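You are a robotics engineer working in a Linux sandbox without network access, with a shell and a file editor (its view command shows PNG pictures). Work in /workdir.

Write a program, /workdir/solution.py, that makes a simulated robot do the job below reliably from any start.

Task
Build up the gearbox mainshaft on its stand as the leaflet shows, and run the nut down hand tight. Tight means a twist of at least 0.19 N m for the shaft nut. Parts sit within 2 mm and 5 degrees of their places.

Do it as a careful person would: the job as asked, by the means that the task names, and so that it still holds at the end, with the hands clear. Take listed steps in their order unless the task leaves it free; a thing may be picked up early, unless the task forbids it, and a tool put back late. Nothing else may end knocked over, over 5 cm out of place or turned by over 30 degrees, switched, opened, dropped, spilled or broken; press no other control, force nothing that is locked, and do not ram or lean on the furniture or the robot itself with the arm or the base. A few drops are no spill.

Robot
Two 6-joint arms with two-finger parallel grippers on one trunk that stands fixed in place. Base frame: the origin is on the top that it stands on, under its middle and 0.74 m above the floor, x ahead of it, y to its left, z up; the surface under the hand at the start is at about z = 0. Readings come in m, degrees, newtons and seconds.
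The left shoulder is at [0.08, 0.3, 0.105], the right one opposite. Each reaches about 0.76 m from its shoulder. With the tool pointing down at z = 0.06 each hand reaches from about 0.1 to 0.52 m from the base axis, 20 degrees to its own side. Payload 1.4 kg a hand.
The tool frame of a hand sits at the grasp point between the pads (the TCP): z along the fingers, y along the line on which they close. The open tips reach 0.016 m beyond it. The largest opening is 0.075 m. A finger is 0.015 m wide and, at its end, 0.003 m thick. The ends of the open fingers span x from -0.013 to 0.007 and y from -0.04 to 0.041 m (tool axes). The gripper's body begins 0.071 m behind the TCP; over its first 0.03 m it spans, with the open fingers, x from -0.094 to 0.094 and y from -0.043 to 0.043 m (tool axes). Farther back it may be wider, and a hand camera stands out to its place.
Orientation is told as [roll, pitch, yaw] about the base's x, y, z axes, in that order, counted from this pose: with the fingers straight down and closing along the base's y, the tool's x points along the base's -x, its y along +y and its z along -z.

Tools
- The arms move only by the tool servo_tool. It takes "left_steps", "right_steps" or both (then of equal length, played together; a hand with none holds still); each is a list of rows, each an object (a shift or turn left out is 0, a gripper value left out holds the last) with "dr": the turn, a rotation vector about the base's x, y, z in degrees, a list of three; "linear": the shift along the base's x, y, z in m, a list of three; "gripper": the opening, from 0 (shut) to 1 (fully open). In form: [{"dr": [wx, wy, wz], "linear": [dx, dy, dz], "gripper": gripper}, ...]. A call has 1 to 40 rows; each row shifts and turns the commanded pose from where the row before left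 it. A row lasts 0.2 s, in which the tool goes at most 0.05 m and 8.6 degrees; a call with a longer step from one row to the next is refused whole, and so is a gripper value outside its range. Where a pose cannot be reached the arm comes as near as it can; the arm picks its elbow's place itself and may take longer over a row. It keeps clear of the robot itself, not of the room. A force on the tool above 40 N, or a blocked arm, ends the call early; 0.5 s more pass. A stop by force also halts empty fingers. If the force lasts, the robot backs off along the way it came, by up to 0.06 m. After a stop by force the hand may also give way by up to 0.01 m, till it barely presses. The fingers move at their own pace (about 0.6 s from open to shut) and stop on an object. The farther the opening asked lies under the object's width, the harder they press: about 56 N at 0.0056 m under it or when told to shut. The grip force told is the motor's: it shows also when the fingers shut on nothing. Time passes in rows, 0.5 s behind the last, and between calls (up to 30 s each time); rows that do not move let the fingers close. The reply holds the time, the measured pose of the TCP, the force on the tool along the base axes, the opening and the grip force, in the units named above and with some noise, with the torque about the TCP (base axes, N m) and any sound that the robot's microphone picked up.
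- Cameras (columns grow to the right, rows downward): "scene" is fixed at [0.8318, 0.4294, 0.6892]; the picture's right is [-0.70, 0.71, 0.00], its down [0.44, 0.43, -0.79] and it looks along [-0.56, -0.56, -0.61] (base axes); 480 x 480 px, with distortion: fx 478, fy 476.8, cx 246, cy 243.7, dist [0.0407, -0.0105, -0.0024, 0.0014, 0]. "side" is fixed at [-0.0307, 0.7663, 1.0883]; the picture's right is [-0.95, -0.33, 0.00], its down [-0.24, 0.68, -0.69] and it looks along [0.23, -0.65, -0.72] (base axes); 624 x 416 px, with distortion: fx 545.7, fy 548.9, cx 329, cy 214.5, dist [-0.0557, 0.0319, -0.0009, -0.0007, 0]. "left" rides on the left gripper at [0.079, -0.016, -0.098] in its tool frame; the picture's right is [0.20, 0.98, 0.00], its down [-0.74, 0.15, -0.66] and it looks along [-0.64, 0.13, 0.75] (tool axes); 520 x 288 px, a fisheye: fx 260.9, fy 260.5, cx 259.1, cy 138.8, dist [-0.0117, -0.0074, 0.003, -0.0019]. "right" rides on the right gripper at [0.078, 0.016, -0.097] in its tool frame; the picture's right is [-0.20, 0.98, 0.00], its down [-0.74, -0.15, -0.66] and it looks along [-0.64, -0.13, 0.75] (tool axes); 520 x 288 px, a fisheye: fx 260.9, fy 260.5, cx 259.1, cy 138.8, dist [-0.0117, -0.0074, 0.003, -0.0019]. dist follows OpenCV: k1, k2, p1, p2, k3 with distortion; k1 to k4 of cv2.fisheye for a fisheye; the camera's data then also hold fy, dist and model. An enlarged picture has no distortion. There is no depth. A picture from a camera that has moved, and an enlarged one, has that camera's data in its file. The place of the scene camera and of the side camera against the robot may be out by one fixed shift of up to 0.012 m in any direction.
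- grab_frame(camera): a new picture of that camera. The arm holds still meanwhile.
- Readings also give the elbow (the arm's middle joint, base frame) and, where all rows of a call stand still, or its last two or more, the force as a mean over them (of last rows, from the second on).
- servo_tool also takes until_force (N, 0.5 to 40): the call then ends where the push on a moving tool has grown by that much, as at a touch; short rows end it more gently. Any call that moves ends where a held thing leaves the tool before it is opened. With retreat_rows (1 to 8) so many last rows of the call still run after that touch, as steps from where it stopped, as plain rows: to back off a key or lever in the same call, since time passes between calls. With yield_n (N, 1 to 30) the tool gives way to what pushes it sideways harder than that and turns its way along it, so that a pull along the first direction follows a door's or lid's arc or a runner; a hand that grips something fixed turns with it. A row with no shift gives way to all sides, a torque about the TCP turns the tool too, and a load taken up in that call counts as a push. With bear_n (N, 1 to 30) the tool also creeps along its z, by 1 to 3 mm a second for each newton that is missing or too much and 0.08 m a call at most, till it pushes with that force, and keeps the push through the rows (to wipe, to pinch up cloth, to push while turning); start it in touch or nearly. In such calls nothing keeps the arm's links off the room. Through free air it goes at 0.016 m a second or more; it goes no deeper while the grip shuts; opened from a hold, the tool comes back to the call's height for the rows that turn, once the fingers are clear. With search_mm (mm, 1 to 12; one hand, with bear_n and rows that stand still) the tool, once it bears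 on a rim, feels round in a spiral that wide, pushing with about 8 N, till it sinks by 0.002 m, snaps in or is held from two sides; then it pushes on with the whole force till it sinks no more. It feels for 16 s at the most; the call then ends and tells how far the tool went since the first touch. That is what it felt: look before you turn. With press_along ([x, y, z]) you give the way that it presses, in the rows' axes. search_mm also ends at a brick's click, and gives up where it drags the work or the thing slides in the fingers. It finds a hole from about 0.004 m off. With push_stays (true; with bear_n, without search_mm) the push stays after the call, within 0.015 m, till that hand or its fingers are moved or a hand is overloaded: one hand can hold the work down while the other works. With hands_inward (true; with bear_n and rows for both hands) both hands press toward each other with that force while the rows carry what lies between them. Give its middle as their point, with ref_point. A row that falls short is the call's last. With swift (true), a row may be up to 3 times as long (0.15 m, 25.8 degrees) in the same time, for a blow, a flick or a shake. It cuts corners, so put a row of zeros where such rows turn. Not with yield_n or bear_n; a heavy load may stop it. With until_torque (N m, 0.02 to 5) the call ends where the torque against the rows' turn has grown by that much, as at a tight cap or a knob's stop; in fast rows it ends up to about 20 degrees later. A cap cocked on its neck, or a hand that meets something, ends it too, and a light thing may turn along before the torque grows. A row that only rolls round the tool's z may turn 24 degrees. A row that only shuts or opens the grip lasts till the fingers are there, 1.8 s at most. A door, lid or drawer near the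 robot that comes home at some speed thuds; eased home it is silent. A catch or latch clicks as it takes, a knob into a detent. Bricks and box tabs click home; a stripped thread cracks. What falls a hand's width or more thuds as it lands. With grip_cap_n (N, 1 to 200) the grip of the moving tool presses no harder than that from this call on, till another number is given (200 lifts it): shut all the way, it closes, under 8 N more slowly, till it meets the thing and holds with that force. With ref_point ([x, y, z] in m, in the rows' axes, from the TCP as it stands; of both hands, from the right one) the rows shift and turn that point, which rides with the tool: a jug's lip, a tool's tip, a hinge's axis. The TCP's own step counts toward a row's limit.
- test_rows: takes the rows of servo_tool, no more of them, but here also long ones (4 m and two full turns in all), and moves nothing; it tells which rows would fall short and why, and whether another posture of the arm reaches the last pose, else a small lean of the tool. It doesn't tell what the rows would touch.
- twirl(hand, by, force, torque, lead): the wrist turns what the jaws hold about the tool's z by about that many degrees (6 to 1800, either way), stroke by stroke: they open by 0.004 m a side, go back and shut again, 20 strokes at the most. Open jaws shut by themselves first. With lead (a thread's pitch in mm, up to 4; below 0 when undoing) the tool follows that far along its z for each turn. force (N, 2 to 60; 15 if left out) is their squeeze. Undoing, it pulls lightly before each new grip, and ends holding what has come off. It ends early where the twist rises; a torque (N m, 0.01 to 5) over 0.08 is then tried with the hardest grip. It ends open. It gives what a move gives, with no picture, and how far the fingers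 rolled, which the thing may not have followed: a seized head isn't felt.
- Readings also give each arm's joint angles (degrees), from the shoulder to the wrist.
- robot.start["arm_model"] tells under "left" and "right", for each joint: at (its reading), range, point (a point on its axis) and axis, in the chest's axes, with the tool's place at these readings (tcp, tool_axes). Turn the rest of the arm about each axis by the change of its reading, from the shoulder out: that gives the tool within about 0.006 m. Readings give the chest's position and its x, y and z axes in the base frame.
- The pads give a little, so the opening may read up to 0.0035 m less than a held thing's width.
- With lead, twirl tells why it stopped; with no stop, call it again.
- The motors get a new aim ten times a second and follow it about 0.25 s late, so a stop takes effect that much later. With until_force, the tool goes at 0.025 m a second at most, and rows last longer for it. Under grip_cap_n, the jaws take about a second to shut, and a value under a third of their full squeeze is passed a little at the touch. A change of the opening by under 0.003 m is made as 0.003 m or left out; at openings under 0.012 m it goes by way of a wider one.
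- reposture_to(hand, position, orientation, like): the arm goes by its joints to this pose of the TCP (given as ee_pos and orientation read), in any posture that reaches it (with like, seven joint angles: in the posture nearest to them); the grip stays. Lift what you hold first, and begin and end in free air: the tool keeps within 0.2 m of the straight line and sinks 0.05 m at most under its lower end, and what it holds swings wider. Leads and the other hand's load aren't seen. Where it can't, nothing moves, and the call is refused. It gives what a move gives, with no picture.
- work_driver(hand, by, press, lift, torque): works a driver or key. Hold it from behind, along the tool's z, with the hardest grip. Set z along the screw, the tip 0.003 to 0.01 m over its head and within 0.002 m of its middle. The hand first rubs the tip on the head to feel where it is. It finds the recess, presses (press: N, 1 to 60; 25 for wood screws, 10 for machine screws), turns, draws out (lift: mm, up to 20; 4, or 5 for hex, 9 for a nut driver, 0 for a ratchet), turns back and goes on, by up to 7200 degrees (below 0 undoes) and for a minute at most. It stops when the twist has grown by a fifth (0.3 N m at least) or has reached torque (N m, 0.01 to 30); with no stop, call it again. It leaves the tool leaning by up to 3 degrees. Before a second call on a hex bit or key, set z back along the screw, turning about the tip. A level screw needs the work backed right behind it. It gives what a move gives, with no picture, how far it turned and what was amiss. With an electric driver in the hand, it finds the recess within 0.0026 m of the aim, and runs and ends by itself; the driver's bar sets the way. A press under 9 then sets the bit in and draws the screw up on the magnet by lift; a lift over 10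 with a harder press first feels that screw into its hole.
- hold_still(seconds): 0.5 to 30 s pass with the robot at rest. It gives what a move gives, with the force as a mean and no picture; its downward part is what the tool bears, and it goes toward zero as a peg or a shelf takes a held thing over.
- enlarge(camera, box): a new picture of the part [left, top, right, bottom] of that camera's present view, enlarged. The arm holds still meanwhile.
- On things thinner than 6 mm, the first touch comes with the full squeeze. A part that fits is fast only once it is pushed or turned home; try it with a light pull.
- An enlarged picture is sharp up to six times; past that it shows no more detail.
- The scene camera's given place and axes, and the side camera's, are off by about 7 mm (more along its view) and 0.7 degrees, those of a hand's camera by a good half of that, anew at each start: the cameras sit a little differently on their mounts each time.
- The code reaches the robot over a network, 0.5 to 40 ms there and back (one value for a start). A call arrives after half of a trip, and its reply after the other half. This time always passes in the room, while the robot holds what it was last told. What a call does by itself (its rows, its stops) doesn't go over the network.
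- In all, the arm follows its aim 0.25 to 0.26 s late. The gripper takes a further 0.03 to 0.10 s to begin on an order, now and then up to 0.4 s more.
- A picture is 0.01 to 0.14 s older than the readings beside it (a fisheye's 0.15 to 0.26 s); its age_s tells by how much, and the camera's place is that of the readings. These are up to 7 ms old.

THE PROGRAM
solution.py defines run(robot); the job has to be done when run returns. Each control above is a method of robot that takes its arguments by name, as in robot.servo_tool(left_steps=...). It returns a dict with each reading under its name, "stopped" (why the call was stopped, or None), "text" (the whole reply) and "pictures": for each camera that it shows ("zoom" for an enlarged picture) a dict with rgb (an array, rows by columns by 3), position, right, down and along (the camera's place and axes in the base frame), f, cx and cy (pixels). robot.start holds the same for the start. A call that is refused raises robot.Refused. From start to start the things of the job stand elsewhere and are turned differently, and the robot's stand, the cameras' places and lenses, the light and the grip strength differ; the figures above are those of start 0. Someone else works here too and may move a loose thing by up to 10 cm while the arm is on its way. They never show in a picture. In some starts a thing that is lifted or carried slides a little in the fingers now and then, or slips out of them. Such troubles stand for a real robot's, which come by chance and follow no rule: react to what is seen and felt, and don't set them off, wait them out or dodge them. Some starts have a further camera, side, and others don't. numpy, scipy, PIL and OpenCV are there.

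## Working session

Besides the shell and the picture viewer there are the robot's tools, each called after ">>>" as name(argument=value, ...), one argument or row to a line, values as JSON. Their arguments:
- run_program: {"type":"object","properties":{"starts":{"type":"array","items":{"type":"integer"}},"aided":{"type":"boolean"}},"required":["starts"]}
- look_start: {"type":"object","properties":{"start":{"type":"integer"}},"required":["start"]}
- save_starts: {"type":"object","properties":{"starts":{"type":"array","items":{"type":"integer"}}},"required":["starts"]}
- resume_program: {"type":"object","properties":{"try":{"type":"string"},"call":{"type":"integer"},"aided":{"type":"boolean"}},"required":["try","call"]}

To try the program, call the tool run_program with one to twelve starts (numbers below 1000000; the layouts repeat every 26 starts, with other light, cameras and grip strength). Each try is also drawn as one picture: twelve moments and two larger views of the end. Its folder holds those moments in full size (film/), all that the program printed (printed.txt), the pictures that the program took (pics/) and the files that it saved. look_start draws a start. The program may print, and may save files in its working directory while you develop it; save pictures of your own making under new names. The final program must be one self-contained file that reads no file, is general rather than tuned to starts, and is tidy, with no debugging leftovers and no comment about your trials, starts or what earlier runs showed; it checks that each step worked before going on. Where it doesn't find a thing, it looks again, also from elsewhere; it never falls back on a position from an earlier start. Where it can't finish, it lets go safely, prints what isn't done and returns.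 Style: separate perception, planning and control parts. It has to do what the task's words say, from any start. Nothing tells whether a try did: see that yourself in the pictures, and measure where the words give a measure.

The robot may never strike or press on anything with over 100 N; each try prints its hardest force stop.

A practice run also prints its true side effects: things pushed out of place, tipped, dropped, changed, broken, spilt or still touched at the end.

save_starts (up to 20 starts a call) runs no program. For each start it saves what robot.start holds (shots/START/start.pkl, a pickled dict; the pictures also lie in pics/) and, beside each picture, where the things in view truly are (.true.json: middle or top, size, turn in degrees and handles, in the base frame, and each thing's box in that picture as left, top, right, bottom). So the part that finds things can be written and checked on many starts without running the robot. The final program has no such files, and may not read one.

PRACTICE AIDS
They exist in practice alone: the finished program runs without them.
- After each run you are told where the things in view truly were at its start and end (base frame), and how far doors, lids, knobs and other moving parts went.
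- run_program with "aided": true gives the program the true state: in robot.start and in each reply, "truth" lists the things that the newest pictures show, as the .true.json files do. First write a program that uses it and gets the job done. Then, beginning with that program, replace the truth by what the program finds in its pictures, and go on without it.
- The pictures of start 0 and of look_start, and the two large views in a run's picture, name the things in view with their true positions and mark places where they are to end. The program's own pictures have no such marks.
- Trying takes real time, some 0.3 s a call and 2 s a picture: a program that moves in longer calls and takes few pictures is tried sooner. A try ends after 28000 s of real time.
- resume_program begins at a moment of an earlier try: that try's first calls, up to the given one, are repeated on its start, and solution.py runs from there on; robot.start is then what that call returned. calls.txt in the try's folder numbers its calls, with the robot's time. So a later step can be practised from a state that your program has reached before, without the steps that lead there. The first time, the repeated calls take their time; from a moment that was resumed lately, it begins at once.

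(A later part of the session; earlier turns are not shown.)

>>> run_program(
  starts=[1],
  aided=true,
)

```text
start 1: the program crashed; ended at 64 s after 56 calls; force stops 0; side effects: ms washer is still touched; picture: runs/010_start1/film.png
truly, at the start (base frame, m): thrust washer middle [0.244, 0.272, 0.019], turned -114.0 degrees; large needle bearing middle [0.097, -0.115, 0.014], turned -39.0 degrees; large gear middle [0.13, -0.001, 0.014], turned 38.0 degrees; synchro ring middle [0.209, 0.195, 0.02], turned -114.0 degrees; synchro hub middle [0.354, -0.161, 0.008], turned 88.0 degrees; selector sleeve middle [0.382, 0.086, 0.012], turned 53.0 degrees; synchro ring middle [0.174, 0.118, 0.02], turned -114.0 degrees; small needle bearing middle [0.274, -0.137, 0.013], turned -97.0 degrees; small gear middle [0.277, -0.275, 0.013], turned -65.0 degrees; spacer middle [0.466, -0.265, 0.006], turned -123.0 degrees; ball bearing middle [0.164, -0.206, 0.007], turned 2.0 degrees; shaft nut middle [0.34, 0.256, 0.008], turned -38.0 degrees; parts board middle [0.209, 0.195, 0.008], turned -114.0 degrees; leaflet middle [0.552, 0.095, 0.133], turned -88.0 degrees
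truly, at the end (base frame, m): thrust washer middle [0.244, 0.272, 0.019], turned -114.0 degrees; large needle bearing middle [0.097, -0.115, 0.014], turned -39.0 degrees; large gear middle [0.13, -0.001, 0.014], turned 38.0 degrees; synchro ring middle [0.209, 0.195, 0.02], turned -114.0 degrees; synchro hub middle [0.354, -0.161, 0.008], turned 88.0 degrees; selector sleeve middle [0.382, 0.086, 0.012], turned 53.0 degrees; synchro ring middle [0.174, 0.118, 0.02], turned -114.0 degrees; small needle bearing middle [0.274, -0.137, 0.013], turned -97.0 degrees; small gear middle [0.277, -0.275, 0.013], turned -65.0 degrees; spacer middle [0.466, -0.265, 0.006], turned -123.0 degrees; ball bearing middle [0.164, -0.206, 0.007], turned 2.0 degrees; shaft nut middle [0.34, 0.256, 0.008], turned -38.0 degrees; parts board middle [0.209, 0.195, 0.008], turned -114.0 degrees; leaflet middle [0.552, 0.095, 0.133], turned -88.0 degrees
    0s #1 find_mount left 0.89
    0s #2 find_mount right 0.89
   10s #9 stand 0.71 n=750 local-global top [ 0.  -0.   0.1] tilt [0. 0.]
   12s #12 stand 0.66 n=756 local-global top [0.  0.9 0.3] tilt [-0. -0.]
   15s #15 stand 0.62 n=698 local-global top [-0.4  0.4 -0.2] tilt [-0.1 -0.1]
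   25s #20 stand 0.71 n=687 local-global top [0.  0.  0.2] tilt [-0.  0.]
   27s #23 stand 0.66 n=689 local-global top [-0.7 -0.8  0.6] tilt [0. 0.]
   31s #26 stand 0.66 n=759 local-global top [ 0.7 -0.6  0. ] tilt [0. 0.]
   35s #28 votes 0.9812215968836395 [302.5  -0.5   0. ]
   35s #28 ===== thrust washer ('right', 0, 35, np.float64(0.7))
   37s #29 grip 58.0 -> 58.1 0N
   44s #32 loose_part thrust washer 0.71 d=[4.  0.6 0.2] tilt [ 0.5 -0.2]
   47s #34 line [-3.1 -0.1  3. ] mm [ 0.  -0.2  0.4] deg F[-3.4 -8.  -1.3]
   47s #35 loose_part thrust washer 0.64 d=[-1.1 -0.5 -0.6] tilt [ 0.3 -0. ]
   54s #45 settle False n=10 [-0.7 -2.3  0.6] mm [-0.4  0.1  0.2] deg
   56s #47 line [1.4 1.  7.6] mm [ 0.6 -0.4  0.1] deg F[-2.6 -6.4 -0.9]
   62s #55 settle True n=8 [0.4 1.  0.1] mm [-0.3  0.4 -0.2] deg
   64s #56 grip 0.0 -> 40.7 54N
Traceback (most recent call last):
  File "solution.py", line 1532, in run
    arm=F.arms[g.hand]; F.pick(part,g); F.thread_on(arm); F.let_go(arm); F.see_fitted(arm,kind); F.bench.fit(part)
                        ~~~~~~^^^^^^^^
  File "solution.py", line 1381, in pick
    arm.line(arm.pose.shifted(UP * 0.035), free=True)
    ~~~~~~~~^^^^^^^^^^^^^^^^^^^^^^^^^^^^^^^^^^^^^^^^^
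  File "solution.py", line 1491, in w
    n=DBG['n']; r=g(self,*a,**k); t=fmt(self,r,DBG['n']-n,*a,**k)
                  ~^^^^^^^^^^^^^
  File "solution.py", line 1273, in line
    return self.glide([start.moved(change * k / count) for k in range(count + 1)], **options)
           ~~~~~~~~~~^^^^^^^^^^^^^^^^^^^^^^^^^^^^^^^^^^^^^^^^^^^^^^^^^^^^^^^^^^^^^^^^^^^^^^^^
  File "solution.py", line 1256, in glide
    raise Trouble(f"the {self.hand} arm cannot reach so far")
<run_path>.Trouble: the right arm cannot reach so far
```

```bash
cd /workdir && ls && wc -l src/*.py x/*.py && cat src/a_head.py src/b_kin.py src/c_shape.py
```

```text
build.py
bundle.py
common.py
e1.py
e2.py
e3.py
explib.py
kin.py
lib.py
mont.py
partfit0.pkl
partfit1.pkl
parts0.py
pics
runs
shots
solution.py
src
standfit.pkl
standobs.pkl
standpar.pkl
stands.pkl
start0
t1.py
t10.py
t11.py
t12.py
t13.py
t14.py
t15.py
t16.py
t17.py
t18.py
t19.py
t2.py
t20.py
t21.py
t22.py
t23.py
t24.py
t25.py
t3.py
t4.py
t5.py
t6.py
t7.py
t8.py
t9.py
v
x
  100 src/a_head.py
  113 src/b_kin.py
  252 src/c_shape.py
  203 src/d_view.py
   70 src/e_calib.py
   96 src/g_eyes.py
   96 src/h_room.py
  183 src/i_plan.py
  175 src/j_arm.py
  162 src/k_job.py
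   34 x/aided.py
   31 x/debug.py
   26 x/fric.py
   48 x/stand.py
 1589 total
"""Build up the gearbox mainshaft on its stand and run the nut down hand tight."""
import copy
import itertools
from dataclasses import dataclass
from functools import cached_property, lru_cache

import cv2
import numpy as np
from scipy.optimize import linear_sum_assignment
from scipy.spatial import ConvexHull
from scipy.spatial.transform import Rotation

MM = 0.001
DEG = np.pi / 180
UP = np.array([0.0, 0.0, 1.0])
HANDS = ("left", "right")


# ======================================================================================
# Geometry
# ======================================================================================
def unit(v):
    v = np.asarray(v, float)
    return v / np.maximum(np.linalg.norm(v, axis=-1, keepdims=True), 1e-12)


def turn(vector):
    """The rotation matrix of a rotation vector."""
    return Rotation.from_rotvec(vector).as_matrix()


def turn_vector(matrix):
    return Rotation.from_matrix(matrix).as_rotvec()


def swing(a, b):
    """The shortest rotation vector that takes direction a to direction b."""
    axis = np.cross(a, b)
    return unit(axis) * np.arctan2(np.linalg.norm(axis), np.dot(a, b))


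def wrap(angle, period=2 * np.pi):
    return (angle + period / 2) % period - period / 2


def heading(angle):
    return np.array([np.cos(angle), np.sin(angle), 0.0])


class Pose:
    """A rigid placement: rotation R, then shift p."""

    def __init__(self, p=(0, 0, 0), R=None):
        self.p = np.array(p, float)
        self.R = np.eye(3) if R is None else np.array(R, float)

    def __matmul__(self, other):
        return Pose(self.p + self.R @ other.p, self.R @ other.R)

    def __call__(self, points):
        return np.asarray(points, float) @ self.R.T + self.p

    @property
    def inv(self):
        return Pose(-self.R.T @ self.p, self.R.T)

    @property
    def axis(self):
        return self.R[:, 2]

    @property
    def yaw(self):
        return np.arctan2(self.R[1, 0] - self.R[0, 1], self.R[0, 0] + self.R[1, 1])

    def moved(self, step):
        """Shifted by step[:3] and turned about its own origin by step[3:], in the outer axes."""
        return Pose(self.p + step[:3], turn(step[3:]) @ self.R)

    def shifted(self, shift):
        return Pose(self.p + shift, self.R)

    def spun(self, angle):
        """Turned about its own z."""
        return Pose(self.p, self.R @ turn(UP * angle))

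    def minus(self, other):
        """The step that moves other onto this pose."""
        return np.r_[self.p - other.p, turn_vector(self.R @ other.R.T)]




def spread(shift, angle):
    """The covariance of a pose from its standard deviations in mm and degrees, one or three of each."""
    return np.diag(np.r_[np.ones(3) * shift * MM, np.ones(3) * angle * DEG] ** 2)


def turned_spread(covariance, R):
    both = np.kron(np.eye(2), R)
    return both @ covariance @ both.T
# ======================================================================================
# The robot's build
# ======================================================================================
JOINT_RANGE = np.array([[-148, 173], [-88, 118], [2, 175], [-88, 88], [2, 178], [-118, 118]]) * DEG
JOINT_AXES = (2, 1, 1, 1, 0, 1)
JOINT_STEPS = np.array([[0.06, -0.3, 0.105], [0.02, 0, 0], [0, 0, 0.264], [-0.06, 0, 0.245], [0, 0, 0.074], [0, 0, 0]])
TOOL_ON_WRIST = Pose([0.044, 0.1663, 0], [[1, 0, 0], [0, 0, 1], [0, -1, 0]])
FINGERS_DOWN = np.diag([-1.0, 1.0, -1.0])
MIRROR = {"right": np.ones(3), "left": np.array([1.0, -1.0, 1.0])}
FULL_OPENING = 0.075
FINGER_BALLS = 14


def link_frames(hand, joints):
    """Origins (..., 7, 3) and axes (..., 7, 3, 3) of the six links and the tool."""
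    joints = np.asarray(joints, float)
    R, p = np.broadcast_to(np.eye(3), joints.shape[:-1] + (3, 3)), 0
    origins, axes = [], []
    for k, (axis, step) in enumerate(zip(JOINT_AXES, JOINT_STEPS)):
        p = p + R @ step
        i, j = (axis + 1) % 3, (axis + 2) % 3
        local = np.zeros(R.shape)
        local[..., axis, axis] = 1
        local[..., i, i] = local[..., j, j] = np.cos(joints[..., k])
        local[..., j, i] = np.sin(joints[..., k])
        local[..., i, j] = -local[..., j, i]
        R = R @ local
        origins.append(p)
        axes.append(R)
    flip = MIRROR[hand]
    return (np.stack(origins + [p + R @ TOOL_ON_WRIST.p], -2) * flip,
            np.stack(axes + [R @ TOOL_ON_WRIST.R], -3) * np.outer(flip, flip))


def forward(hand, joints):
    origins, axes = link_frames(hand, joints)
    return Pose(origins[6], axes[6])


def inverse(hand, tool):
    """The joint angles for a tool pose, or None beyond the arm's length."""
    flip = MIRROR[hand]
    wrist = Pose(tool.p * flip, tool.R * np.outer(flip, flip)) @ TOOL_ON_WRIST.inv
    reach = wrist.p - JOINT_STEPS[0]
    waist = np.arctan2(reach[1], reach[0])
    Q = turn(-waist * UP) @ wrist.R
    pitch = np.arctan2(Q[0, 1], Q[2, 1])
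    x = np.hypot(reach[0], reach[1]) - JOINT_STEPS[1, 0] - JOINT_STEPS[4, 2] * np.sin(pitch)
    z = reach[2] - JOINT_STEPS[4, 2] * np.cos(pitch)
    upper, lower = np.linalg.norm(JOINT_STEPS[2:4], axis=1)
    cosine = (x * x + z * z - upper ** 2 - lower ** 2) / (2 * upper * lower)
    if abs(cosine) > 1:
        return None
    bend = np.arccos(cosine)
    shoulder = np.arctan2(x, z) - np.arctan2(lower * np.sin(bend), upper + lower * cosine)
    elbow = bend - np.arctan2(JOINT_STEPS[3, 0], JOINT_STEPS[3, 2])
    return np.array([waist, shoulder, elbow, wrap(pitch - shoulder - elbow), np.arccos(np.clip(Q[1, 1], -1, 1)),
                     np.arctan2(Q[1, 0], -Q[1, 2])])


def joint_room(joints):
    """How far the joints are from their stops, and the elbow from being stretched."""
    if joints is None:
        return -np.pi
    return min((joints - JOINT_RANGE[:, 0]).min(), (JOINT_RANGE[:, 1] - joints).min(), joints[2] - 30 * DEG)


def tool_jacobian(hand, joints):
    origins, axes = link_frames(hand, joints)
    spin = np.array([axes[k][:, axis] * MIRROR[hand][axis] for k, axis in enumerate(JOINT_AXES)]) * MIRROR[hand][1]
    return np.hstack([np.cross(spin, origins[6] - origins[:6]), spin]).T


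def arm_base(hand):
    return JOINT_STEPS[0] * MIRROR[hand] * (1, 1, 0)


def bearing(hand, point):
    way = point - arm_base(hand)
    return np.arctan2(way[1], way[0])


def attitude(facing, lean):
    """Tool axes with level jaws, the fingers leaning from straight down toward the facing direction."""
    return turn(UP * facing) @ turn([0, -lean, 0]) @ FINGERS_DOWN


def camera_mount(hand):
    """Where the hand's camera should sit, in the tool's axes."""
    s = MIRROR[hand][1]
    axes = np.array([[-s * 0.2030, 0.9792, 0], [-0.7378, -s * 0.1530, -0.6574], [-0.6438, -s * 0.1335, 0.7535]]).T
    return Pose([0.0786, s * 0.01635, -0.0985], Rotation.from_matrix(axes).as_matrix())


def body_balls(hand, opening, load=None):
    """Balls (link, x, y, z, radius) that enclose an arm, its hand and what the hand holds."""
    side, half = MIRROR[hand][1], opening / 2 / MM
    finger = [(2, 2, 10, 5), (-4, 2, 9, 5), (-4, 3, -2, 10), (-12, 6, -20, 17), (-8, 11, -46, 17), (-38, 9, -44, 18), (-70, 9, -56, 19)]
    balls = [(6, x, s * (half + y), z, r) for x, y, z, r in finger for s in (1, -1)]
    balls += [(6, x, y, -88, 25) for x in (-24, -66) for y in (-24, 24)]
    balls += [(6, -44, 0, -130, 42), (6, 87, 17 * side, -111, 22), (6, 55, 13 * side, -120, 13), (6, 25, 9 * side, -124, 13)]
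    balls += [(4, 0, 0, 0, 44), (3, -60, 0, 74, 46), (3, -10, 0, 10, 50)]
    balls += [(2, -60, 0, z, 38) for z in (60, 120, 180)] + [(2, 0, 0, 0, 56)] + [(1, 0, 0, z, 42) for z in (130, 200)]
    balls = np.array(balls, float) * (1, MM, MM, MM, MM)
    return balls if load is None else np.vstack([balls, np.c_[np.full(len(load), 6), load]])


def place_balls(hand, joints, balls):
    origins, axes = link_frames(hand, joints)
    link = balls[:, 0].astype(int)
    return origins[..., link, :] + np.einsum("...kij,kj->...ki", axes[..., link, :, :], balls[:, 1:4])


# ======================================================================================
# Perception: models of the things
# ======================================================================================
class Shape:
    """The edges of a thing, given in mm about its own z.

    profiles: the sections (r, z) of its turned bodies; hulls: the corners of its other, convex pieces;
    rings: circular edges (r, z); walls: cones (r0, z0, r1, z1) that show an outline;
    lines: straight edges (from, to); symmetry: how often the straight edges repeat in one turn.
    """
    CELL, BORDER = 0.25 * MM, 2 * MM

    def __init__(self, profiles=(), rings=(), walls=(), lines=(), hulls=(), symmetry=0, spacing=1.5):
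        self.profiles, self.hulls = [np.array(p, float) for p in profiles], [np.array(h, float) for h in hulls]
        self.rings, self.walls, self.lines = np.reshape(rings, (-1, 2)), np.reshape(walls, (-1, 4)), np.reshape(lines, (-1, 2, 3))
        self.symmetry, self.spacing = symmetry, spacing
        self.radius, self.height = np.vstack(self.profiles + [(0, 0)]).max(0) * MM

    def __add__(self, other):
        return Shape(self.profiles + other.profiles, np.vstack([self.rings, other.rings]), np.vstack([self.walls, other.walls]),
                     np.vstack([self.lines, other.lines]), self.hulls + other.hulls, self.symmetry, self.spacing)

    def placed(self, z=0.0, spin=0.0, way=1):
        """Raised by z mm and turned; with way -1 it is first turned over."""
        R = turn(UP * spin) @ np.diag([1, way, way])
        return Shape([p * (1, way) + (0, z) for p in self.profiles], self.rings * (1, way) + (0, z),
                     self.walls * (1, way, 1, way) + (0, z, 0, z), self.lines @ R.T + UP * z,
                     [h @ R.T + UP * z for h in self.hulls], self.symmetry, self.spacing)

    @cached_property
    def turned_over(self):
        return self.placed(self.height / MM, way=-1)

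    @cached_property
    def smooth(self):
        """Without the edges that depend on how it is turned."""
        return Shape(self.profiles, self.rings, self.walls, spacing=self.spacing)

    @cached_property
    def straight(self):
        """Only the edges that depend on how it is turned."""
        return Shape(self.profiles, lines=self.lines, hulls=self.hulls, spacing=self.spacing)

    @cached_property
    def planes(self):
        return [ConvexHull(corners * MM).equations for corners in self.hulls]

    @cached_property
    def depth(self):
        """How far each cell of the section lies inside the turned bodies."""
        cells = np.zeros((int((self.height + 2 * self.BORDER) / self.CELL), int((self.radius + self.BORDER) / self.CELL)), np.uint8)
        for profile in self.profiles:
            cv2.fillPoly(cells, [np.round((profile * MM + (0, self.BORDER)) / self.CELL * 16).astype(np.int32)], 1, shift=4)
        return (cv2.distanceTransform(cells, cv2.DIST_L2, 3) - cv2.distanceTransform(1 - cells, cv2.DIST_L2, 3)) * self.CELL

    @cached_property
    def samples(self):
        """Points and tangents along the fixed edges, and (r, z, slope, side) along the walls."""
        points, tangents, rows = [np.zeros((0, 3))], [np.zeros((0, 3))], []
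        for r, z in self.rings:
            a = np.linspace(0, 2 * np.pi, 8 * int(r * 0.8 / self.spacing + 1), endpoint=False)
            points.append(np.c_[r * np.cos(a), r * np.sin(a), z + 0 * a])
            tangents.append(np.c_[-np.sin(a), np.cos(a), 0 * a])
        for a, b in self.lines:
            n = int(np.linalg.norm(b - a) / self.spacing + 0.7) or 1
            points.append(a + (np.arange(n)[:, None] + 0.5) / n * (b - a))
            tangents.append(np.tile(unit(b - a), (n, 1)))
        for r0, z0, r1, z1 in self.walls:
            n = int(abs(z1 - z0) / self.spacing * 1.5 + 0.7) or 1
            for t in (np.arange(n) + 0.5) / n:
                rows += [((r0 + t * (r1 - r0)) * MM, (z0 + t * (z1 - z0)) * MM, (r1 - r0) / (z1 - z0), s) for s in (1, -1)]
        return np.vstack(points) * MM, np.vstack(tangents), np.reshape(rows, (-1, 4))

    def edges(self, eye):
        """Points and tangents of all edges and outlines for a camera at eye (own axes)."""
        points, tangents, walls = self.samples
        if self.symmetry > 6:
            crowded = (abs(tangents[:, 2]) > 0.5) & (abs((unit(points[:, :2]) * unit(eye[:2] - points[:, :2])).sum(1)) < 0.45)
            points, tangents = points[~crowded], tangents[~crowded]
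        r, z, slope, side = walls.T
        cosine = (r + slope * (eye[2] - z)) / max(np.hypot(eye[0], eye[1]), 1e-6)
        a = np.arctan2(eye[1], eye[0]) + side * np.arccos(np.clip(cosine, -1, 1))
        return (np.vstack([points, np.c_[r * np.cos(a), r * np.sin(a), z]]),
                np.vstack([tangents, unit(np.c_[slope * np.cos(a), slope * np.sin(a), 1 + 0 * a])]))

    def hides(self, points, eye, margin=-0.6 * MM):
        """Which points (own axes) lie behind the thing, grown by the margin, seen from eye."""
        hidden = np.zeros(len(points), bool)
        for planes in self.planes:
            here, there = points @ planes[:, :3].T + planes[:, 3] - margin, planes[:, :3] @ eye + planes[:, 3] - margin
            crossing = here / np.where(abs(here - there) < 1e-12, 1e-12, here - there)
            hidden |= np.where(there < here, crossing, 0).max(1).clip(0) < np.where(there >= here, crossing, 1).min(1).clip(None, 1)
        if not self.radius:
            return hidden
        way = unit(eye - points)
        flat = np.maximum((way[:, :2] ** 2).sum(1), 1e-9)
        nearest = -(points[:, :2] * way[:, :2]).sum(1) / flat
        half = np.sqrt(np.maximum(nearest ** 2 + ((self.radius + margin) ** 2 - (points[:, :2] ** 2).sum(1)) / flat, 0))
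        levels = (np.array([[-margin], [self.height + margin]]) - points[:, 2]) / np.where(abs(way[:, 2]) < 1e-9, 1e-9, way[:, 2])
        first = np.maximum(np.maximum(nearest - half, levels.min(0)), 0)
        last = np.minimum(np.minimum(nearest + half, levels.max(0)), np.linalg.norm(eye - points, axis=1))
        near = np.flatnonzero(last > first)
        t = first[near, None] + (last - first)[near, None] * np.linspace(0.01, 0.99, 36)
        x, y, z = (points[near, k, None] + t * way[near, k, None] for k in range(3))
        rows = np.clip((z + self.BORDER) / self.CELL + 0.5, 0, self.depth.shape[0] - 1).astype(int)
        columns = np.clip(np.hypot(x, y) / self.CELL + 0.5, 0, self.depth.shape[1] - 1).astype(int)
        hidden[near] |= (self.depth[rows, columns] > -margin).any(1)
        return hidden


def polar(r, angle, z):
    return (r * np.cos(angle), r * np.sin(angle), z)


def repeated(count, *strokes):
    """Straight edges (r, angle in pitches, z to the same), repeated evenly round z."""
    pitch = 2 * np.pi / count
    return [(polar(r0, (k + a0) * pitch, z0), polar(r1, (k + a1) * pitch, z1))
            for k in range(count) for r0, a0, z0, r1, a1, z1 in strokes]


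def teeth(count, root, tip, z, phase=0.0, foot=0.41, top=0.11):
    """The flanks and tips of a toothed rim in the plane z."""
    return repeated(count, (root, phase - foot, z, tip, phase - top, z), (root, phase + foot, z, tip, phase + top, z),
                    (tip, phase - top, z, tip, phase + top, z))


def splines(count, r, half, low, high, phase=0.0):
    """The long edges of splines whose faces at radius r are twice half a pitch's share wide."""
    return repeated(count, *[(r, phase + s * half, low, r, phase + s * half, high) for s in (1, -1)])


def cuboid(x, y, z):
    """The corners of a box from its three ranges."""
    return list(itertools.product(x, y, z))


def rectangle(x, y, z, inset=0.04):
    corners = np.array([(x, y, z), (-x, y, z), (-x, -y, z), (x, -y, z)])
    return [(a + (b - a) * inset, b + (a - b) * inset) for a, b in zip(corners, np.roll(corners, 1, 0))]


def bush(radius, height, bore, inner=1.0, outer=0.6, rings=(), walls=None, groove=(), **more):
    """A chamfered ring."""
    side = [(radius, outer), *groove, (radius, height - outer), (radius - outer, height)]
    hole = [(bore + inner, height), (bore, height - inner), (bore, inner)]
    return Shape([[(bore + inner, 0), (radius - outer, 0)] + side + hole], side + hole + list(rings),
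                 [(radius, 1, radius, height - 1)] if walls is None else walls, **more)


def needle_cage(radius, height, bore):
    cage = radius - 0.45
    walls = [(cage, 0.7, cage, 3.5), (radius - 0.05, 5, radius - 0.05, height - 5), (cage, height - 3.5, cage, height - 0.7)]
    return bush(cage, height, bore, walls=walls)


def synchro_ring():
    wall = [(21.5, 0), (24.35, 0), (24.35, 2.5), (22.6, 2.5), (22.6, 7), (22.1, 7.5), (20.5, 7.5), (20.5, 1)]
    return Shape([wall], wall[:1] + wall[3:], [(22.6, 3, 22.6, 6.5)], teeth(36, 24.35, 26, 0) + teeth(36, 24.35, 26, 2.5), symmetry=36)


def gear(radius, width, bore, count, twist):
    """A helical gear with its dog ring and its cone on top."""
    height, root = width + 12, radius - 4
    cone = [(20.35, width + 4), (20.1, height - 1.2), (19, height), (bore + 1.25, height), (bore, height - 1.25), (bore, 1.25), (bore + 1.25, 0)]
    lines = teeth(count, root, radius, 0) + teeth(count, root, radius, width, twist)
    lines += repeated(count, *[(radius, s + twist * a, width * a, radius, s + twist * b, width * b)
                               for s in (0.11, -0.11) for a, b in ((0.1, 0.5), (0.5, 0.9))])
    return Shape([cone + [(root + 1, 0), (root + 1, width), (25, width), (25, width + 4)]], cone,
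                 [(20.35, width + 4.5, 20.1, height - 1.5)], lines, symmetry=count, spacing=2)


def synchro_hub():
    lines = splines(18, 25.2, 0.2, 2, 13.5) + splines(18, 23, 0.22, 2, 13.5) + repeated(18, (25.2, -0.2, 1.8, 25.2, 0.2, 1.8))
    return bush(22.95, 16, 12.65, walls=(), lines=lines, symmetry=18)


def selector_sleeve():
    groove = [(30, 8.5), (27.8, 8.5), (27.8, 15.5), (30, 15.5)]
    lines = splines(18, 23.3, 0.2, 2, 22) + repeated(18, *[(23.3, s, 22.1, 25.4, s * 0.92, 22.1) for s in (0.2, -0.2)])
    return bush(30, 24, 25.4, 0.7, groove=groove, walls=[(30, 1, 30, 8.5), (30, 15.5, 30, 23)], lines=lines, symmetry=18, spacing=2)


def shaft_nut():
    corner = 17.3
    lines = repeated(6, (corner, 0, 16, corner, 1, 16), (corner, 0, 2.5, corner, 1, 2.5), (corner, 0, 3.5, corner, 0, 15))
    return Shape([[(8.85, 0), (17.5, 0), (17.5, 2.5), (14.8, 2.5), (14.8, 16), (8.85, 16)]], [(17.5, 0.2), (17.5, 2.5), (8.85, 16)], (),
                 lines, [[polar(corner, k * np.pi / 3, z) for k in range(6) for z in (2.5, 16)]], symmetry=6)


def stand_shape():
    """The plate, its boss and the bare shaft."""
    body = [(0, 0), (28.25, 0), (28.25, 30.3), (27, 31.5), (11.5, 31.5), (11.5, 44), (19, 44), (19, 50), (12.5, 50), (12.5, 81), (11.5, 83),
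            (11.5, 98), (10, 99), (10, 144), (8.5, 147), (8.5, 154), (7, 154), (7, 158), (5, 160), (0, 160)]
    rings = [(28.25, 10), (27.9, 30.1), (11.5, 30.5), (19, 44), (19, 50), (12.5, 50), (12.5, 81), (7, 158), (5, 160)]
    walls = [(28.25, 12, 28.25, 28), (11.5, 32, 11.5, 44), (19, 45, 19, 49), (12.45, 51, 12.45, 80), (9.95, 100, 9.95, 143.5),
             (8.5, 149, 8.5, 153), (6.95, 155, 6.95, 157.7)]
    return Shape([body], rings, walls, rectangle(58.9, 58.9, 10) + rectangle(60, 60, 1), [cuboid((-60, 60), (-60, 60), (0, 10))], 4, 2)


@lru_cache(maxsize=64)
def finger_shape(opening):
    """The two fingers and the gripper's body in the tool's axes."""
    lines, hulls = [], [cuboid((-92, 6), (-48, 48), (-110, -66))]
    for side in (1, -1):
        def at(x, y, z):
            return np.array([x, side * (y + opening / MM / 2), z])
        heel, back, toe = at(-6.82, -0.28, 12.71), at(-43.98, 1.58, -30), at(6.15, -0.28, 13.6)
        tip, knee, root = at(6.15, 2.18, 15.5), at(6.19, 7.24, -13.3), at(6.35, 18.28, -40)
        for a, b, first, last in ((heel, back, 0.05, 1), (tip, knee, 0.08, 0.92), (knee, root, 0.08, 1), (heel, toe, 0.2, 0.8)):
            lines.append((a + (b - a) * first, a + (b - a) * last))
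        lines.append((at(6.15, 0.3, 13.6), at(6.15, 2.2, 13.6)))
        waist = [knee, at(6.2, -0.3, -13.3), at(-29.5, 0.8, -13.3), at(-29.5, 5, -13.3)]
        hulls.append(waist + [heel, toe, tip, at(-6.82, 2.2, 13)])
        hulls.append(waist + [at(6.5, 30, -68), at(6.5, -0.3, -68), at(-77, 3, -68), at(-77, 25, -68)])
    return Shape(lines=lines, hulls=hulls, spacing=1.0)


@dataclass(eq=False)
class Kind:
    """A part: its width between the pads, and the heights of its underside on the shaft (seat) and of the fingertips over it (tips)."""
    name: str
    shape: Shape
    width: float
    seat: float
    tips: float
    rest: float = 0.0

    @property
    def height(self):
        return self.shape.height


RIB_TOP = 16 * MM
SHAFT_TOP = 160 * MM
STAND = stand_shape()
SHAFT_SPLINES = Shape(STAND.profiles, lines=splines(6, 12.4, 0.217, 84.5, 96, 0.5))
KINDS = WASHER, LARGE_CAGE, LARGE_GEAR, LOWER_RING, HUB, SLEEVE, UPPER_RING, SMALL_CAGE, SMALL_GEAR, SPACER, BEARING, NUT = (
    Kind("thrust washer", bush(21, 5, 12.65), 42 * MM, 50 * MM, -4 * MM, RIB_TOP),
    Kind("large needle bearing", needle_cage(16, 28, 12.65), 32 * MM, 55 * MM, 9 * MM),
    Kind("large gear", gear(34, 16, 16.15, 30, 1.0), 67.5 * MM, 55 * MM, 3 * MM),
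    Kind("lower synchro ring", synchro_ring(), 52 * MM, 75 * MM, -3.5 * MM, RIB_TOP),
    Kind("synchro hub", synchro_hub(), 50 * MM, 83 * MM, 2.5 * MM),
    Kind("selector sleeve", selector_sleeve(), 60 * MM, 77.5 * MM, 3.5 * MM),
    Kind("upper synchro ring", synchro_ring().turned_over, 52 * MM, 99 * MM, 1 * MM, RIB_TOP),
    Kind("small needle bearing", needle_cage(14, 26, 10.15), 28 * MM, 99 * MM, 10 * MM),
    Kind("small gear", gear(29, 14, 14.15, 25, 0.87).turned_over, 57.5 * MM, 99 * MM, 9 * MM),
    Kind("spacer", bush(18, 12, 10.15), 36 * MM, 125 * MM, 2.2 * MM),
    Kind("ball bearing", bush(23.5, 14, 10.15, rings=[(14.05, 14), (19.75, 14)]), 47 * MM, 137 * MM, 2.5 * MM),
    Kind("shaft nut", shaft_nut(), 30 * MM, 151 * MM, 4.5 * MM))
HUB_BORE = Shape(HUB.shape.profiles, spacing=1, lines=splines(6, 10.45, 0.217, 2.5, 13, 0.5) + repeated(
    6, *[(10.45, 0.283, z, 10.45, 0.717, z) for z in (2, 13.5)], (10.45, 0.283, 13.5, 12.5, 0.316, 13.5), (10.45, 0.717, 13.5, 12.5, 0.684, 13.5)))
```

```bash
cd /workdir && cat src/d_view.py src/e_calib.py
```

```text
# ======================================================================================
# Perception: pictures and fitting models to them
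# ======================================================================================
class View:
    """A picture with its lens; pose is where the camera is believed to be in the base frame."""

    def __init__(self, picture):
        self.rgb = picture["rgb"]
        self.size = np.array(self.rgb.shape[1::-1])
        self.focal = np.array([picture["f"], picture.get("fy", picture["f"])], float)
        self.centre = np.array([picture["cx"], picture["cy"]], float)
        self.model, self.dist = picture.get("model"), picture.get("dist")
        axes = np.array([picture["right"], picture["down"], picture["along"]], float).T
        self.pose = Pose(picture["position"], Rotation.from_matrix(axes).as_matrix())
        self.cache = {}

    def reduced(self, factor):
        """The same view with factor times fewer pixels each way."""
        if factor < 1.3:
            return self
        small = copy.copy(self)
        small.size, small.cache = np.round(self.size / factor).astype(int), {}
        small.rgb = cv2.resize(self.rgb, tuple(map(int, small.size)), interpolation=cv2.INTER_AREA)
        small.focal, small.centre = self.focal * small.size / self.size, (self.centre + 0.5) * small.size / self.size - 0.5
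        return small

    def pixels(self, points):
        """Where points given in the camera's axes fall in the picture."""
        flat, depth = points[..., :2], points[..., 2:]
        k = self.dist
        if self.model == "fisheye":
            r = np.maximum(np.linalg.norm(flat, axis=-1, keepdims=True), 1e-12)
            a = np.arctan2(r, depth)
            s = np.minimum(a * a, 1.7)
            xy = flat / r * a * (1 + s * (k[0] + s * (k[1] + s * (k[2] + s * k[3]))))
        else:
            xy = flat / np.maximum(depth, 1e-6)
            if self.model == "radial":
                x, y = np.clip(xy[..., 0], -1.5, 1.5), np.clip(xy[..., 1], -1.5, 1.5)
                s = x * x + y * y
                gain = 1 + s * (k[0] + s * (k[1] + s * k[4]))
                xy = np.stack([x * gain + 2 * k[2] * x * y + k[3] * (s + 2 * x * x),
                               y * gain + 2 * k[3] * x * y + k[2] * (s + 2 * y * y)], -1)
        return xy * self.focal + self.centre

    def project(self, points):
        return self.pixels(self.pose.inv(points))

    def inside(self, pixels, border=2):
        return ((pixels >= border) & (pixels <= self.size - 1 - border)).all(-1)

    def gradients(self, blur):
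        """The colour structure tensor (xx, xy, yy), scaled by the grain of the picture."""
        if blur not in self.cache:
            r, g, b = cv2.split(cv2.GaussianBlur(self.rgb.astype(np.float32), (0, 0), blur))
            channels = cv2.merge([(r + g + b) / 3, 0.7 * (r - b), 0.7 * (r + b - 2 * g)])
            dx, dy = (cv2.Scharr(channels, -1, *order, scale=blur / 32) for order in ((1, 0), (0, 1)))
            tensor = cv2.merge([(dx * dx).sum(2), (dx * dy).sum(2), (dy * dy).sum(2)])
            grain = np.sqrt(np.percentile(tensor[::4, ::4, 0] + tensor[::4, ::4, 2], 35))
            self.cache[blur] = tensor / np.float32(0.35 + 1.2 * grain) ** 2
        return self.cache[blur]

    def contrast(self, pixels, normals, blur):
        """How strongly the picture changes across (and not along) edges with these normals."""
        xx, xy, yy = np.moveaxis(cv2.remap(self.gradients(blur), pixels.astype(np.float32), None, cv2.INTER_LINEAR), -1, 0)
        nx, ny = normals[..., 0], normals[..., 1]
        across = np.maximum(xx * nx * nx + 2 * xy * nx * ny + yy * ny * ny, 0)
        return np.maximum(np.sqrt(across) - 1.5 * np.sqrt(np.maximum(xx + yy - across, 0)), 0)


@dataclass
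class Fit:
    """A thing's pose in a camera's axes, what the picture tells of it, and how well its edges match."""
    pose: Pose
    information: np.ndarray
    score: float
    count: int


def visible_edges(view, shape, pose, blockers=()):
    """The edge points that the camera can see (camera axes), their pixels and their normals."""
    eye = pose.inv.p
    points, tangents = shape.edges(eye)
    seen = ~shape.hides(points, eye)
    points, tangents = pose(points[seen]), tangents[seen] @ pose.R.T
    pixels = view.pixels(points)
    along = view.pixels(points + 1e-4 * tangents) - pixels
    seen = view.inside(pixels, 3) & (np.linalg.norm(along, axis=1) * points[:, 2] > 0.25e-4 * view.focal[0])
    for other, place in blockers:
        seen &= ~other.hides(place.inv(points), place.inv.p, 0.6 * MM)
    return points[seen], pixels[seen], unit(along[seen, ::-1] * (1, -1))


def edge_candidates(view, pixels, normals, reach, blur):
    """The strongest edges on each search line: their offsets along it, and how distinct they are."""
    offsets = np.arange(-int(reach / blur * 1.6) - 2, int(reach / blur * 1.6) + 3) * blur / 1.6
    c = view.contrast(pixels[:, None] + offsets[:, None] * normals[:, None], normals[:, None], blur)
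    before, here, after = c[:, :-2], c[:, 1:-1], c[:, 2:]
    peak = np.where((here >= before) & (here > after), here, 0)
    exact = offsets[1:-1] + np.clip(0.5 * (after - before) / np.maximum(2 * here - before - after, 1e-9), -0.5, 0.5) * blur / 1.6
    best = np.argsort(-peak, axis=1)[:, :4]
    strength = np.take_along_axis(peak, best, 1)
    return np.take_along_axis(exact, best, 1), strength ** 2 / (strength ** 2 + 4) * strength / (strength + 0.4 * strength[:, :1] + 1e-9) * 1.4


def pose_jacobian(view, pose, points, pixels, normals):
    """How each edge point moves along its normal with a step of the pose."""
    shift = np.stack([((view.pixels(points + 1e-5 * e) - pixels) * normals).sum(1) / 1e-5 for e in np.eye(3)], 1)
    return np.hstack([shift, np.cross(points - pose.p, shift)])


def refine(view, shape, pose, prior, covariance, blockers=(), reaches=(8, 4, 2)):
    """Pull a model onto the edges near it; prior is the expected pose."""
    trust = np.linalg.inv(covariance)
    fit = Fit(pose, np.zeros((6, 6)), 0.0, 0)
    for reach in reaches:
        points, pixels, normals = visible_edges(view, shape, pose, blockers)
        if len(points) < 12:
            return Fit(pose, np.zeros((6, 6)), 0.0, 0)
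        offsets, quality = edge_candidates(view, pixels, normals, 1.5 * reach + 1, 1.0 if reach < 6 else 1.6)
        jacobian = pose_jacobian(view, pose, points, pixels, normals)
        known, step = pose.minus(prior), np.zeros(6)
        for width in reach * np.array([0.7, 0.55, 0.45, 0.35, 0.35]):
            miss = offsets - (jacobian @ step)[:, None]
            match = quality * np.exp(-0.5 * (miss / width) ** 2)
            share = match / (match.sum(1, keepdims=True) + 0.15)
            information = (jacobian.T * share.sum(1)) @ jacobian / (2.5 * width) ** 2
            pull = jacobian.T @ (share * miss).sum(1) / (2.5 * width) ** 2
            step += np.linalg.solve(information + trust, pull - trust @ (known + step))
        pose = pose.moved(step)
        fit = Fit(pose, information, float(match.max(1).mean()), len(points))
    return fit


def coarse_places(view, shape, pose, reach, blockers=(), keep=3):
    """Slide a model over the picture by up to reach pixels; the best places with their scores."""
    points, pixels, normals = visible_edges(view, shape, pose, blockers)
    if len(points) < 12:
        return []
    some = np.linspace(0, len(points) - 1, min(len(points), 160)).astype(int)
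    blur = 1.0 if reach <= 16 else 1.6 if reach <= 32 else 2.5
    steps = np.arange(-int(reach / blur / 1.3), int(reach / blur / 1.3) + 1) * blur * 1.3
    grid = np.stack(np.meshgrid(steps, steps), -1).reshape(-1, 2)
    c = view.contrast(pixels[some, None] + grid, normals[some, None].astype(np.float32), blur)
    scores = (c / (c + 4)).mean(0).reshape(len(steps), -1).astype(np.float32)
    peaks = np.flatnonzero(scores >= cv2.dilate(scores, np.ones((3, 3), np.uint8)))
    middle = points.mean(0)
    sideways = np.linalg.svd(middle[None])[2][1:]
    moves = (view.pixels(middle + 1e-4 * sideways) - view.pixels(middle)) / 1e-4
    found = []
    for k in peaks[np.argsort(-scores.ravel()[peaks])[:keep]]:
        tilt = turn(swing(unit(middle), unit(middle + grid[k] @ np.linalg.inv(moves) @ sideways)))
        found.append((float(scores.ravel()[k]), Pose(R=tilt) @ pose))
    return found




def best_spin(view, shape, pose, blockers=(), steps=12):
    """The pose turned about its z to where its straight edges match best."""
    def match(turned):
        _, pixels, normals = visible_edges(view, shape.straight, turned, blockers)
        c = view.contrast(pixels[None], normals[None], 1.3) if len(pixels) else np.zeros(1)
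        return (c / (c + 4)).mean()
    return max((pose.spun(a) for a in np.arange(steps) * 2 * np.pi / steps / shape.symmetry), key=match)


def locate(view, shape, prior, covariance, blockers=(), spin_known=True):
    """Find a thing near its expected pose (camera axes): first coarsely in a reduced picture, then finely."""
    middle = prior(UP * shape.height / 2)
    distance, size = np.linalg.norm(middle), max(shape.radius, 0.4 * shape.height) or 0.04
    small = view.reduced(view.focal[0] * size / distance / 42)
    along = unit(middle) @ covariance[:3, :3] @ unit(middle)
    across = np.linalg.eigvalsh(covariance[:3, :3] - np.outer(unit(middle), unit(middle) @ covariance[:3, :3]).T)[-1]
    reach = min(3 * np.sqrt(across) / distance * small.focal[0] + 2, 70)
    count = int(min(2.5 * np.sqrt(along) / distance, 0.15) / 0.035 + 0.5)
    turns = [0.0] if spin_known or not shape.hulls else np.arange(-0.5, 0.5, 1 / 12) * 2 * np.pi / shape.symmetry
    coarse = shape if spin_known or shape.hulls else shape.smooth
    places = [place for k in range(-count, count + 1) for a in turns
              for place in coarse_places(small, coarse, prior.shifted(middle * 0.035 * k).spun(a), reach, blockers)]
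    if not spin_known:
        covariance = covariance + np.outer(np.r_[0, 0, 0, prior.axis], np.r_[0, 0, 0, prior.axis]) * (10 * DEG) ** 2

    def expected(pose):
        return prior if spin_known else prior.spun((prior.inv @ pose).yaw)

    def merit(fit):
        miss = fit.pose.minus(expected(fit.pose))
        return fit.score - 0.004 * miss @ np.linalg.solve(covariance, miss)

    def pulled(picture, model, pose, reaches):
        return refine(picture, model, pose, expected(pose), covariance, blockers, reaches)

    fits = [pulled(small, coarse, pose, (4, 3, 2)) for _, pose in sorted(places, key=lambda place: -place[0])[:5]]
    finals, tried = [Fit(prior, np.zeros((6, 6)), 0.0, 0)], []
    for fit in sorted(fits, key=merit, reverse=True):
        if len(tried) < 3 and all(np.linalg.norm(fit.pose.minus(other)[:3]) > 0.7 * MM for other in tried):
            tried.append(fit.pose)
            pose = fit.pose
            if coarse is not shape and shape.symmetry:
                pose = best_spin(view, shape, pulled(view, coarse, pose, (6, 4)).pose, blockers)
            finals.append(pulled(view, shape, pose, (6, 4, 3, 2)))
    return max(finals, key=merit)
# ======================================================================================
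# Perception: where the hands, the cameras and the stand truly are
# ======================================================================================
class Calibration:
    """A Kalman filter for the errors of both arms and of the fixed cameras, and for the stand's place.

    An arm's state is its joints' offsets, a step of its base and a step of its tool; a fixed camera's is a step of its pose.
    """
    PARTS = {"left": slice(0, 18), "right": slice(18, 36), "scene": slice(36, 42), "side": slice(42, 48), "stand": slice(48, 51)}
    BACKLASH = np.array([0.11, 0.07, 0.03, 0.04, 0.05, 0.07]) * DEG
    NOISE = spread(0.7, 0.2)

    def __init__(self):
        self.x = np.zeros(51)
        arm = np.r_[np.array([0.5, 0.6, 0.6, 3, 1.2, 3]) * DEG, np.array([15, 10, 8]) * MM, np.array([0.6, 1, 0.8]) * DEG,
                    np.array([0.7, 0.7, 1.2]) * MM, np.full(3, 0.2 * DEG)]
        fixed = np.r_[np.full(3, 9 * MM), np.full(3, 0.6 * DEG)]
        self.P = np.diag(np.r_[arm, arm, fixed, fixed, 1, 1, 1] ** 2)
        for hand in HANDS:
            self.x[self.PARTS[hand]][[1, 2, 10, 14]] = 0.4 * DEG, 0.3 * DEG, -0.9 * DEG, -1.0 * MM
            for azimuth, r, z in ((0, 0.33, 0.1), (0.9, 0.3, 0.06), (-0.4, 0.25, 0.06), (0.4, 0.42, 0.06)):
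                azimuth *= MIRROR[hand][1]
                read = Pose(arm_base(hand) + heading(azimuth) * r + UP * z, attitude(azimuth, 0))
                joints = inverse(hand, read)
                self.update(lambda x: self.tool(hand, joints, x).minus(read)[:3], np.eye(3) * (8 * MM) ** 2)

    def tool(self, hand, joints, x=None):
        """The true tool pose at these read joint angles."""
        x = (self.x if x is None else x)[self.PARTS[hand]]
        base = Pose(arm_base(hand))
        return base.moved(x[6:12]) @ base.inv @ forward(hand, joints + x[:6]) @ Pose().moved(x[12:])

    def joints(self, hand, tool):
        """The joint angles to be read at this true tool pose, or None."""
        x, base = self.x[self.PARTS[hand]], Pose(arm_base(hand))
        joints = inverse(hand, base @ base.moved(x[6:12]).inv @ tool @ Pose().moved(x[12:]).inv)
        return None if joints is None else joints - x[:6]

    def fixed_camera(self, name, given, x=None):
        return given.moved((self.x if x is None else x)[self.PARTS[name]])

    def stand(self, x=None):
        x, y, yaw = (self.x if x is None else x)[self.PARTS["stand"]]
        return Pose((x, y, 0), turn(UP * yaw))

    def guess_stand(self, pose):
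        part = self.PARTS["stand"]
        self.x[part] = *pose.p[:2], pose.yaw
        self.P[part], self.P[:, part] = 0, 0
        self.P[part, part] = np.diag([25 * MM, 25 * MM, 5 * DEG]) ** 2

    def linear(self, miss):
        """A function of the state, and its slopes."""
        here = miss(self.x)
        return here, np.array([miss(self.x + 1e-5 * e) - here for e in np.eye(len(self.x))]).T / 1e-5

    def doubt(self, miss):
        slopes = self.linear(miss)[1]
        return slopes @ self.P @ slopes.T

    def update(self, miss, noise):
        """Learn that miss(state) is zero but for the noise; what is far off counts for less."""
        here, slopes = self.linear(miss)
        known = slopes @ self.P @ slopes.T
        surprise = here @ np.linalg.solve(known + noise, here)
        gain = self.P @ slopes.T @ np.linalg.inv(known + noise * max(1, surprise / 12) ** 2)
        self.x = self.x - gain @ here
        self.P = self.P - gain @ slopes @ self.P
        self.P = (self.P + self.P.T) / 2
        return surprise
```

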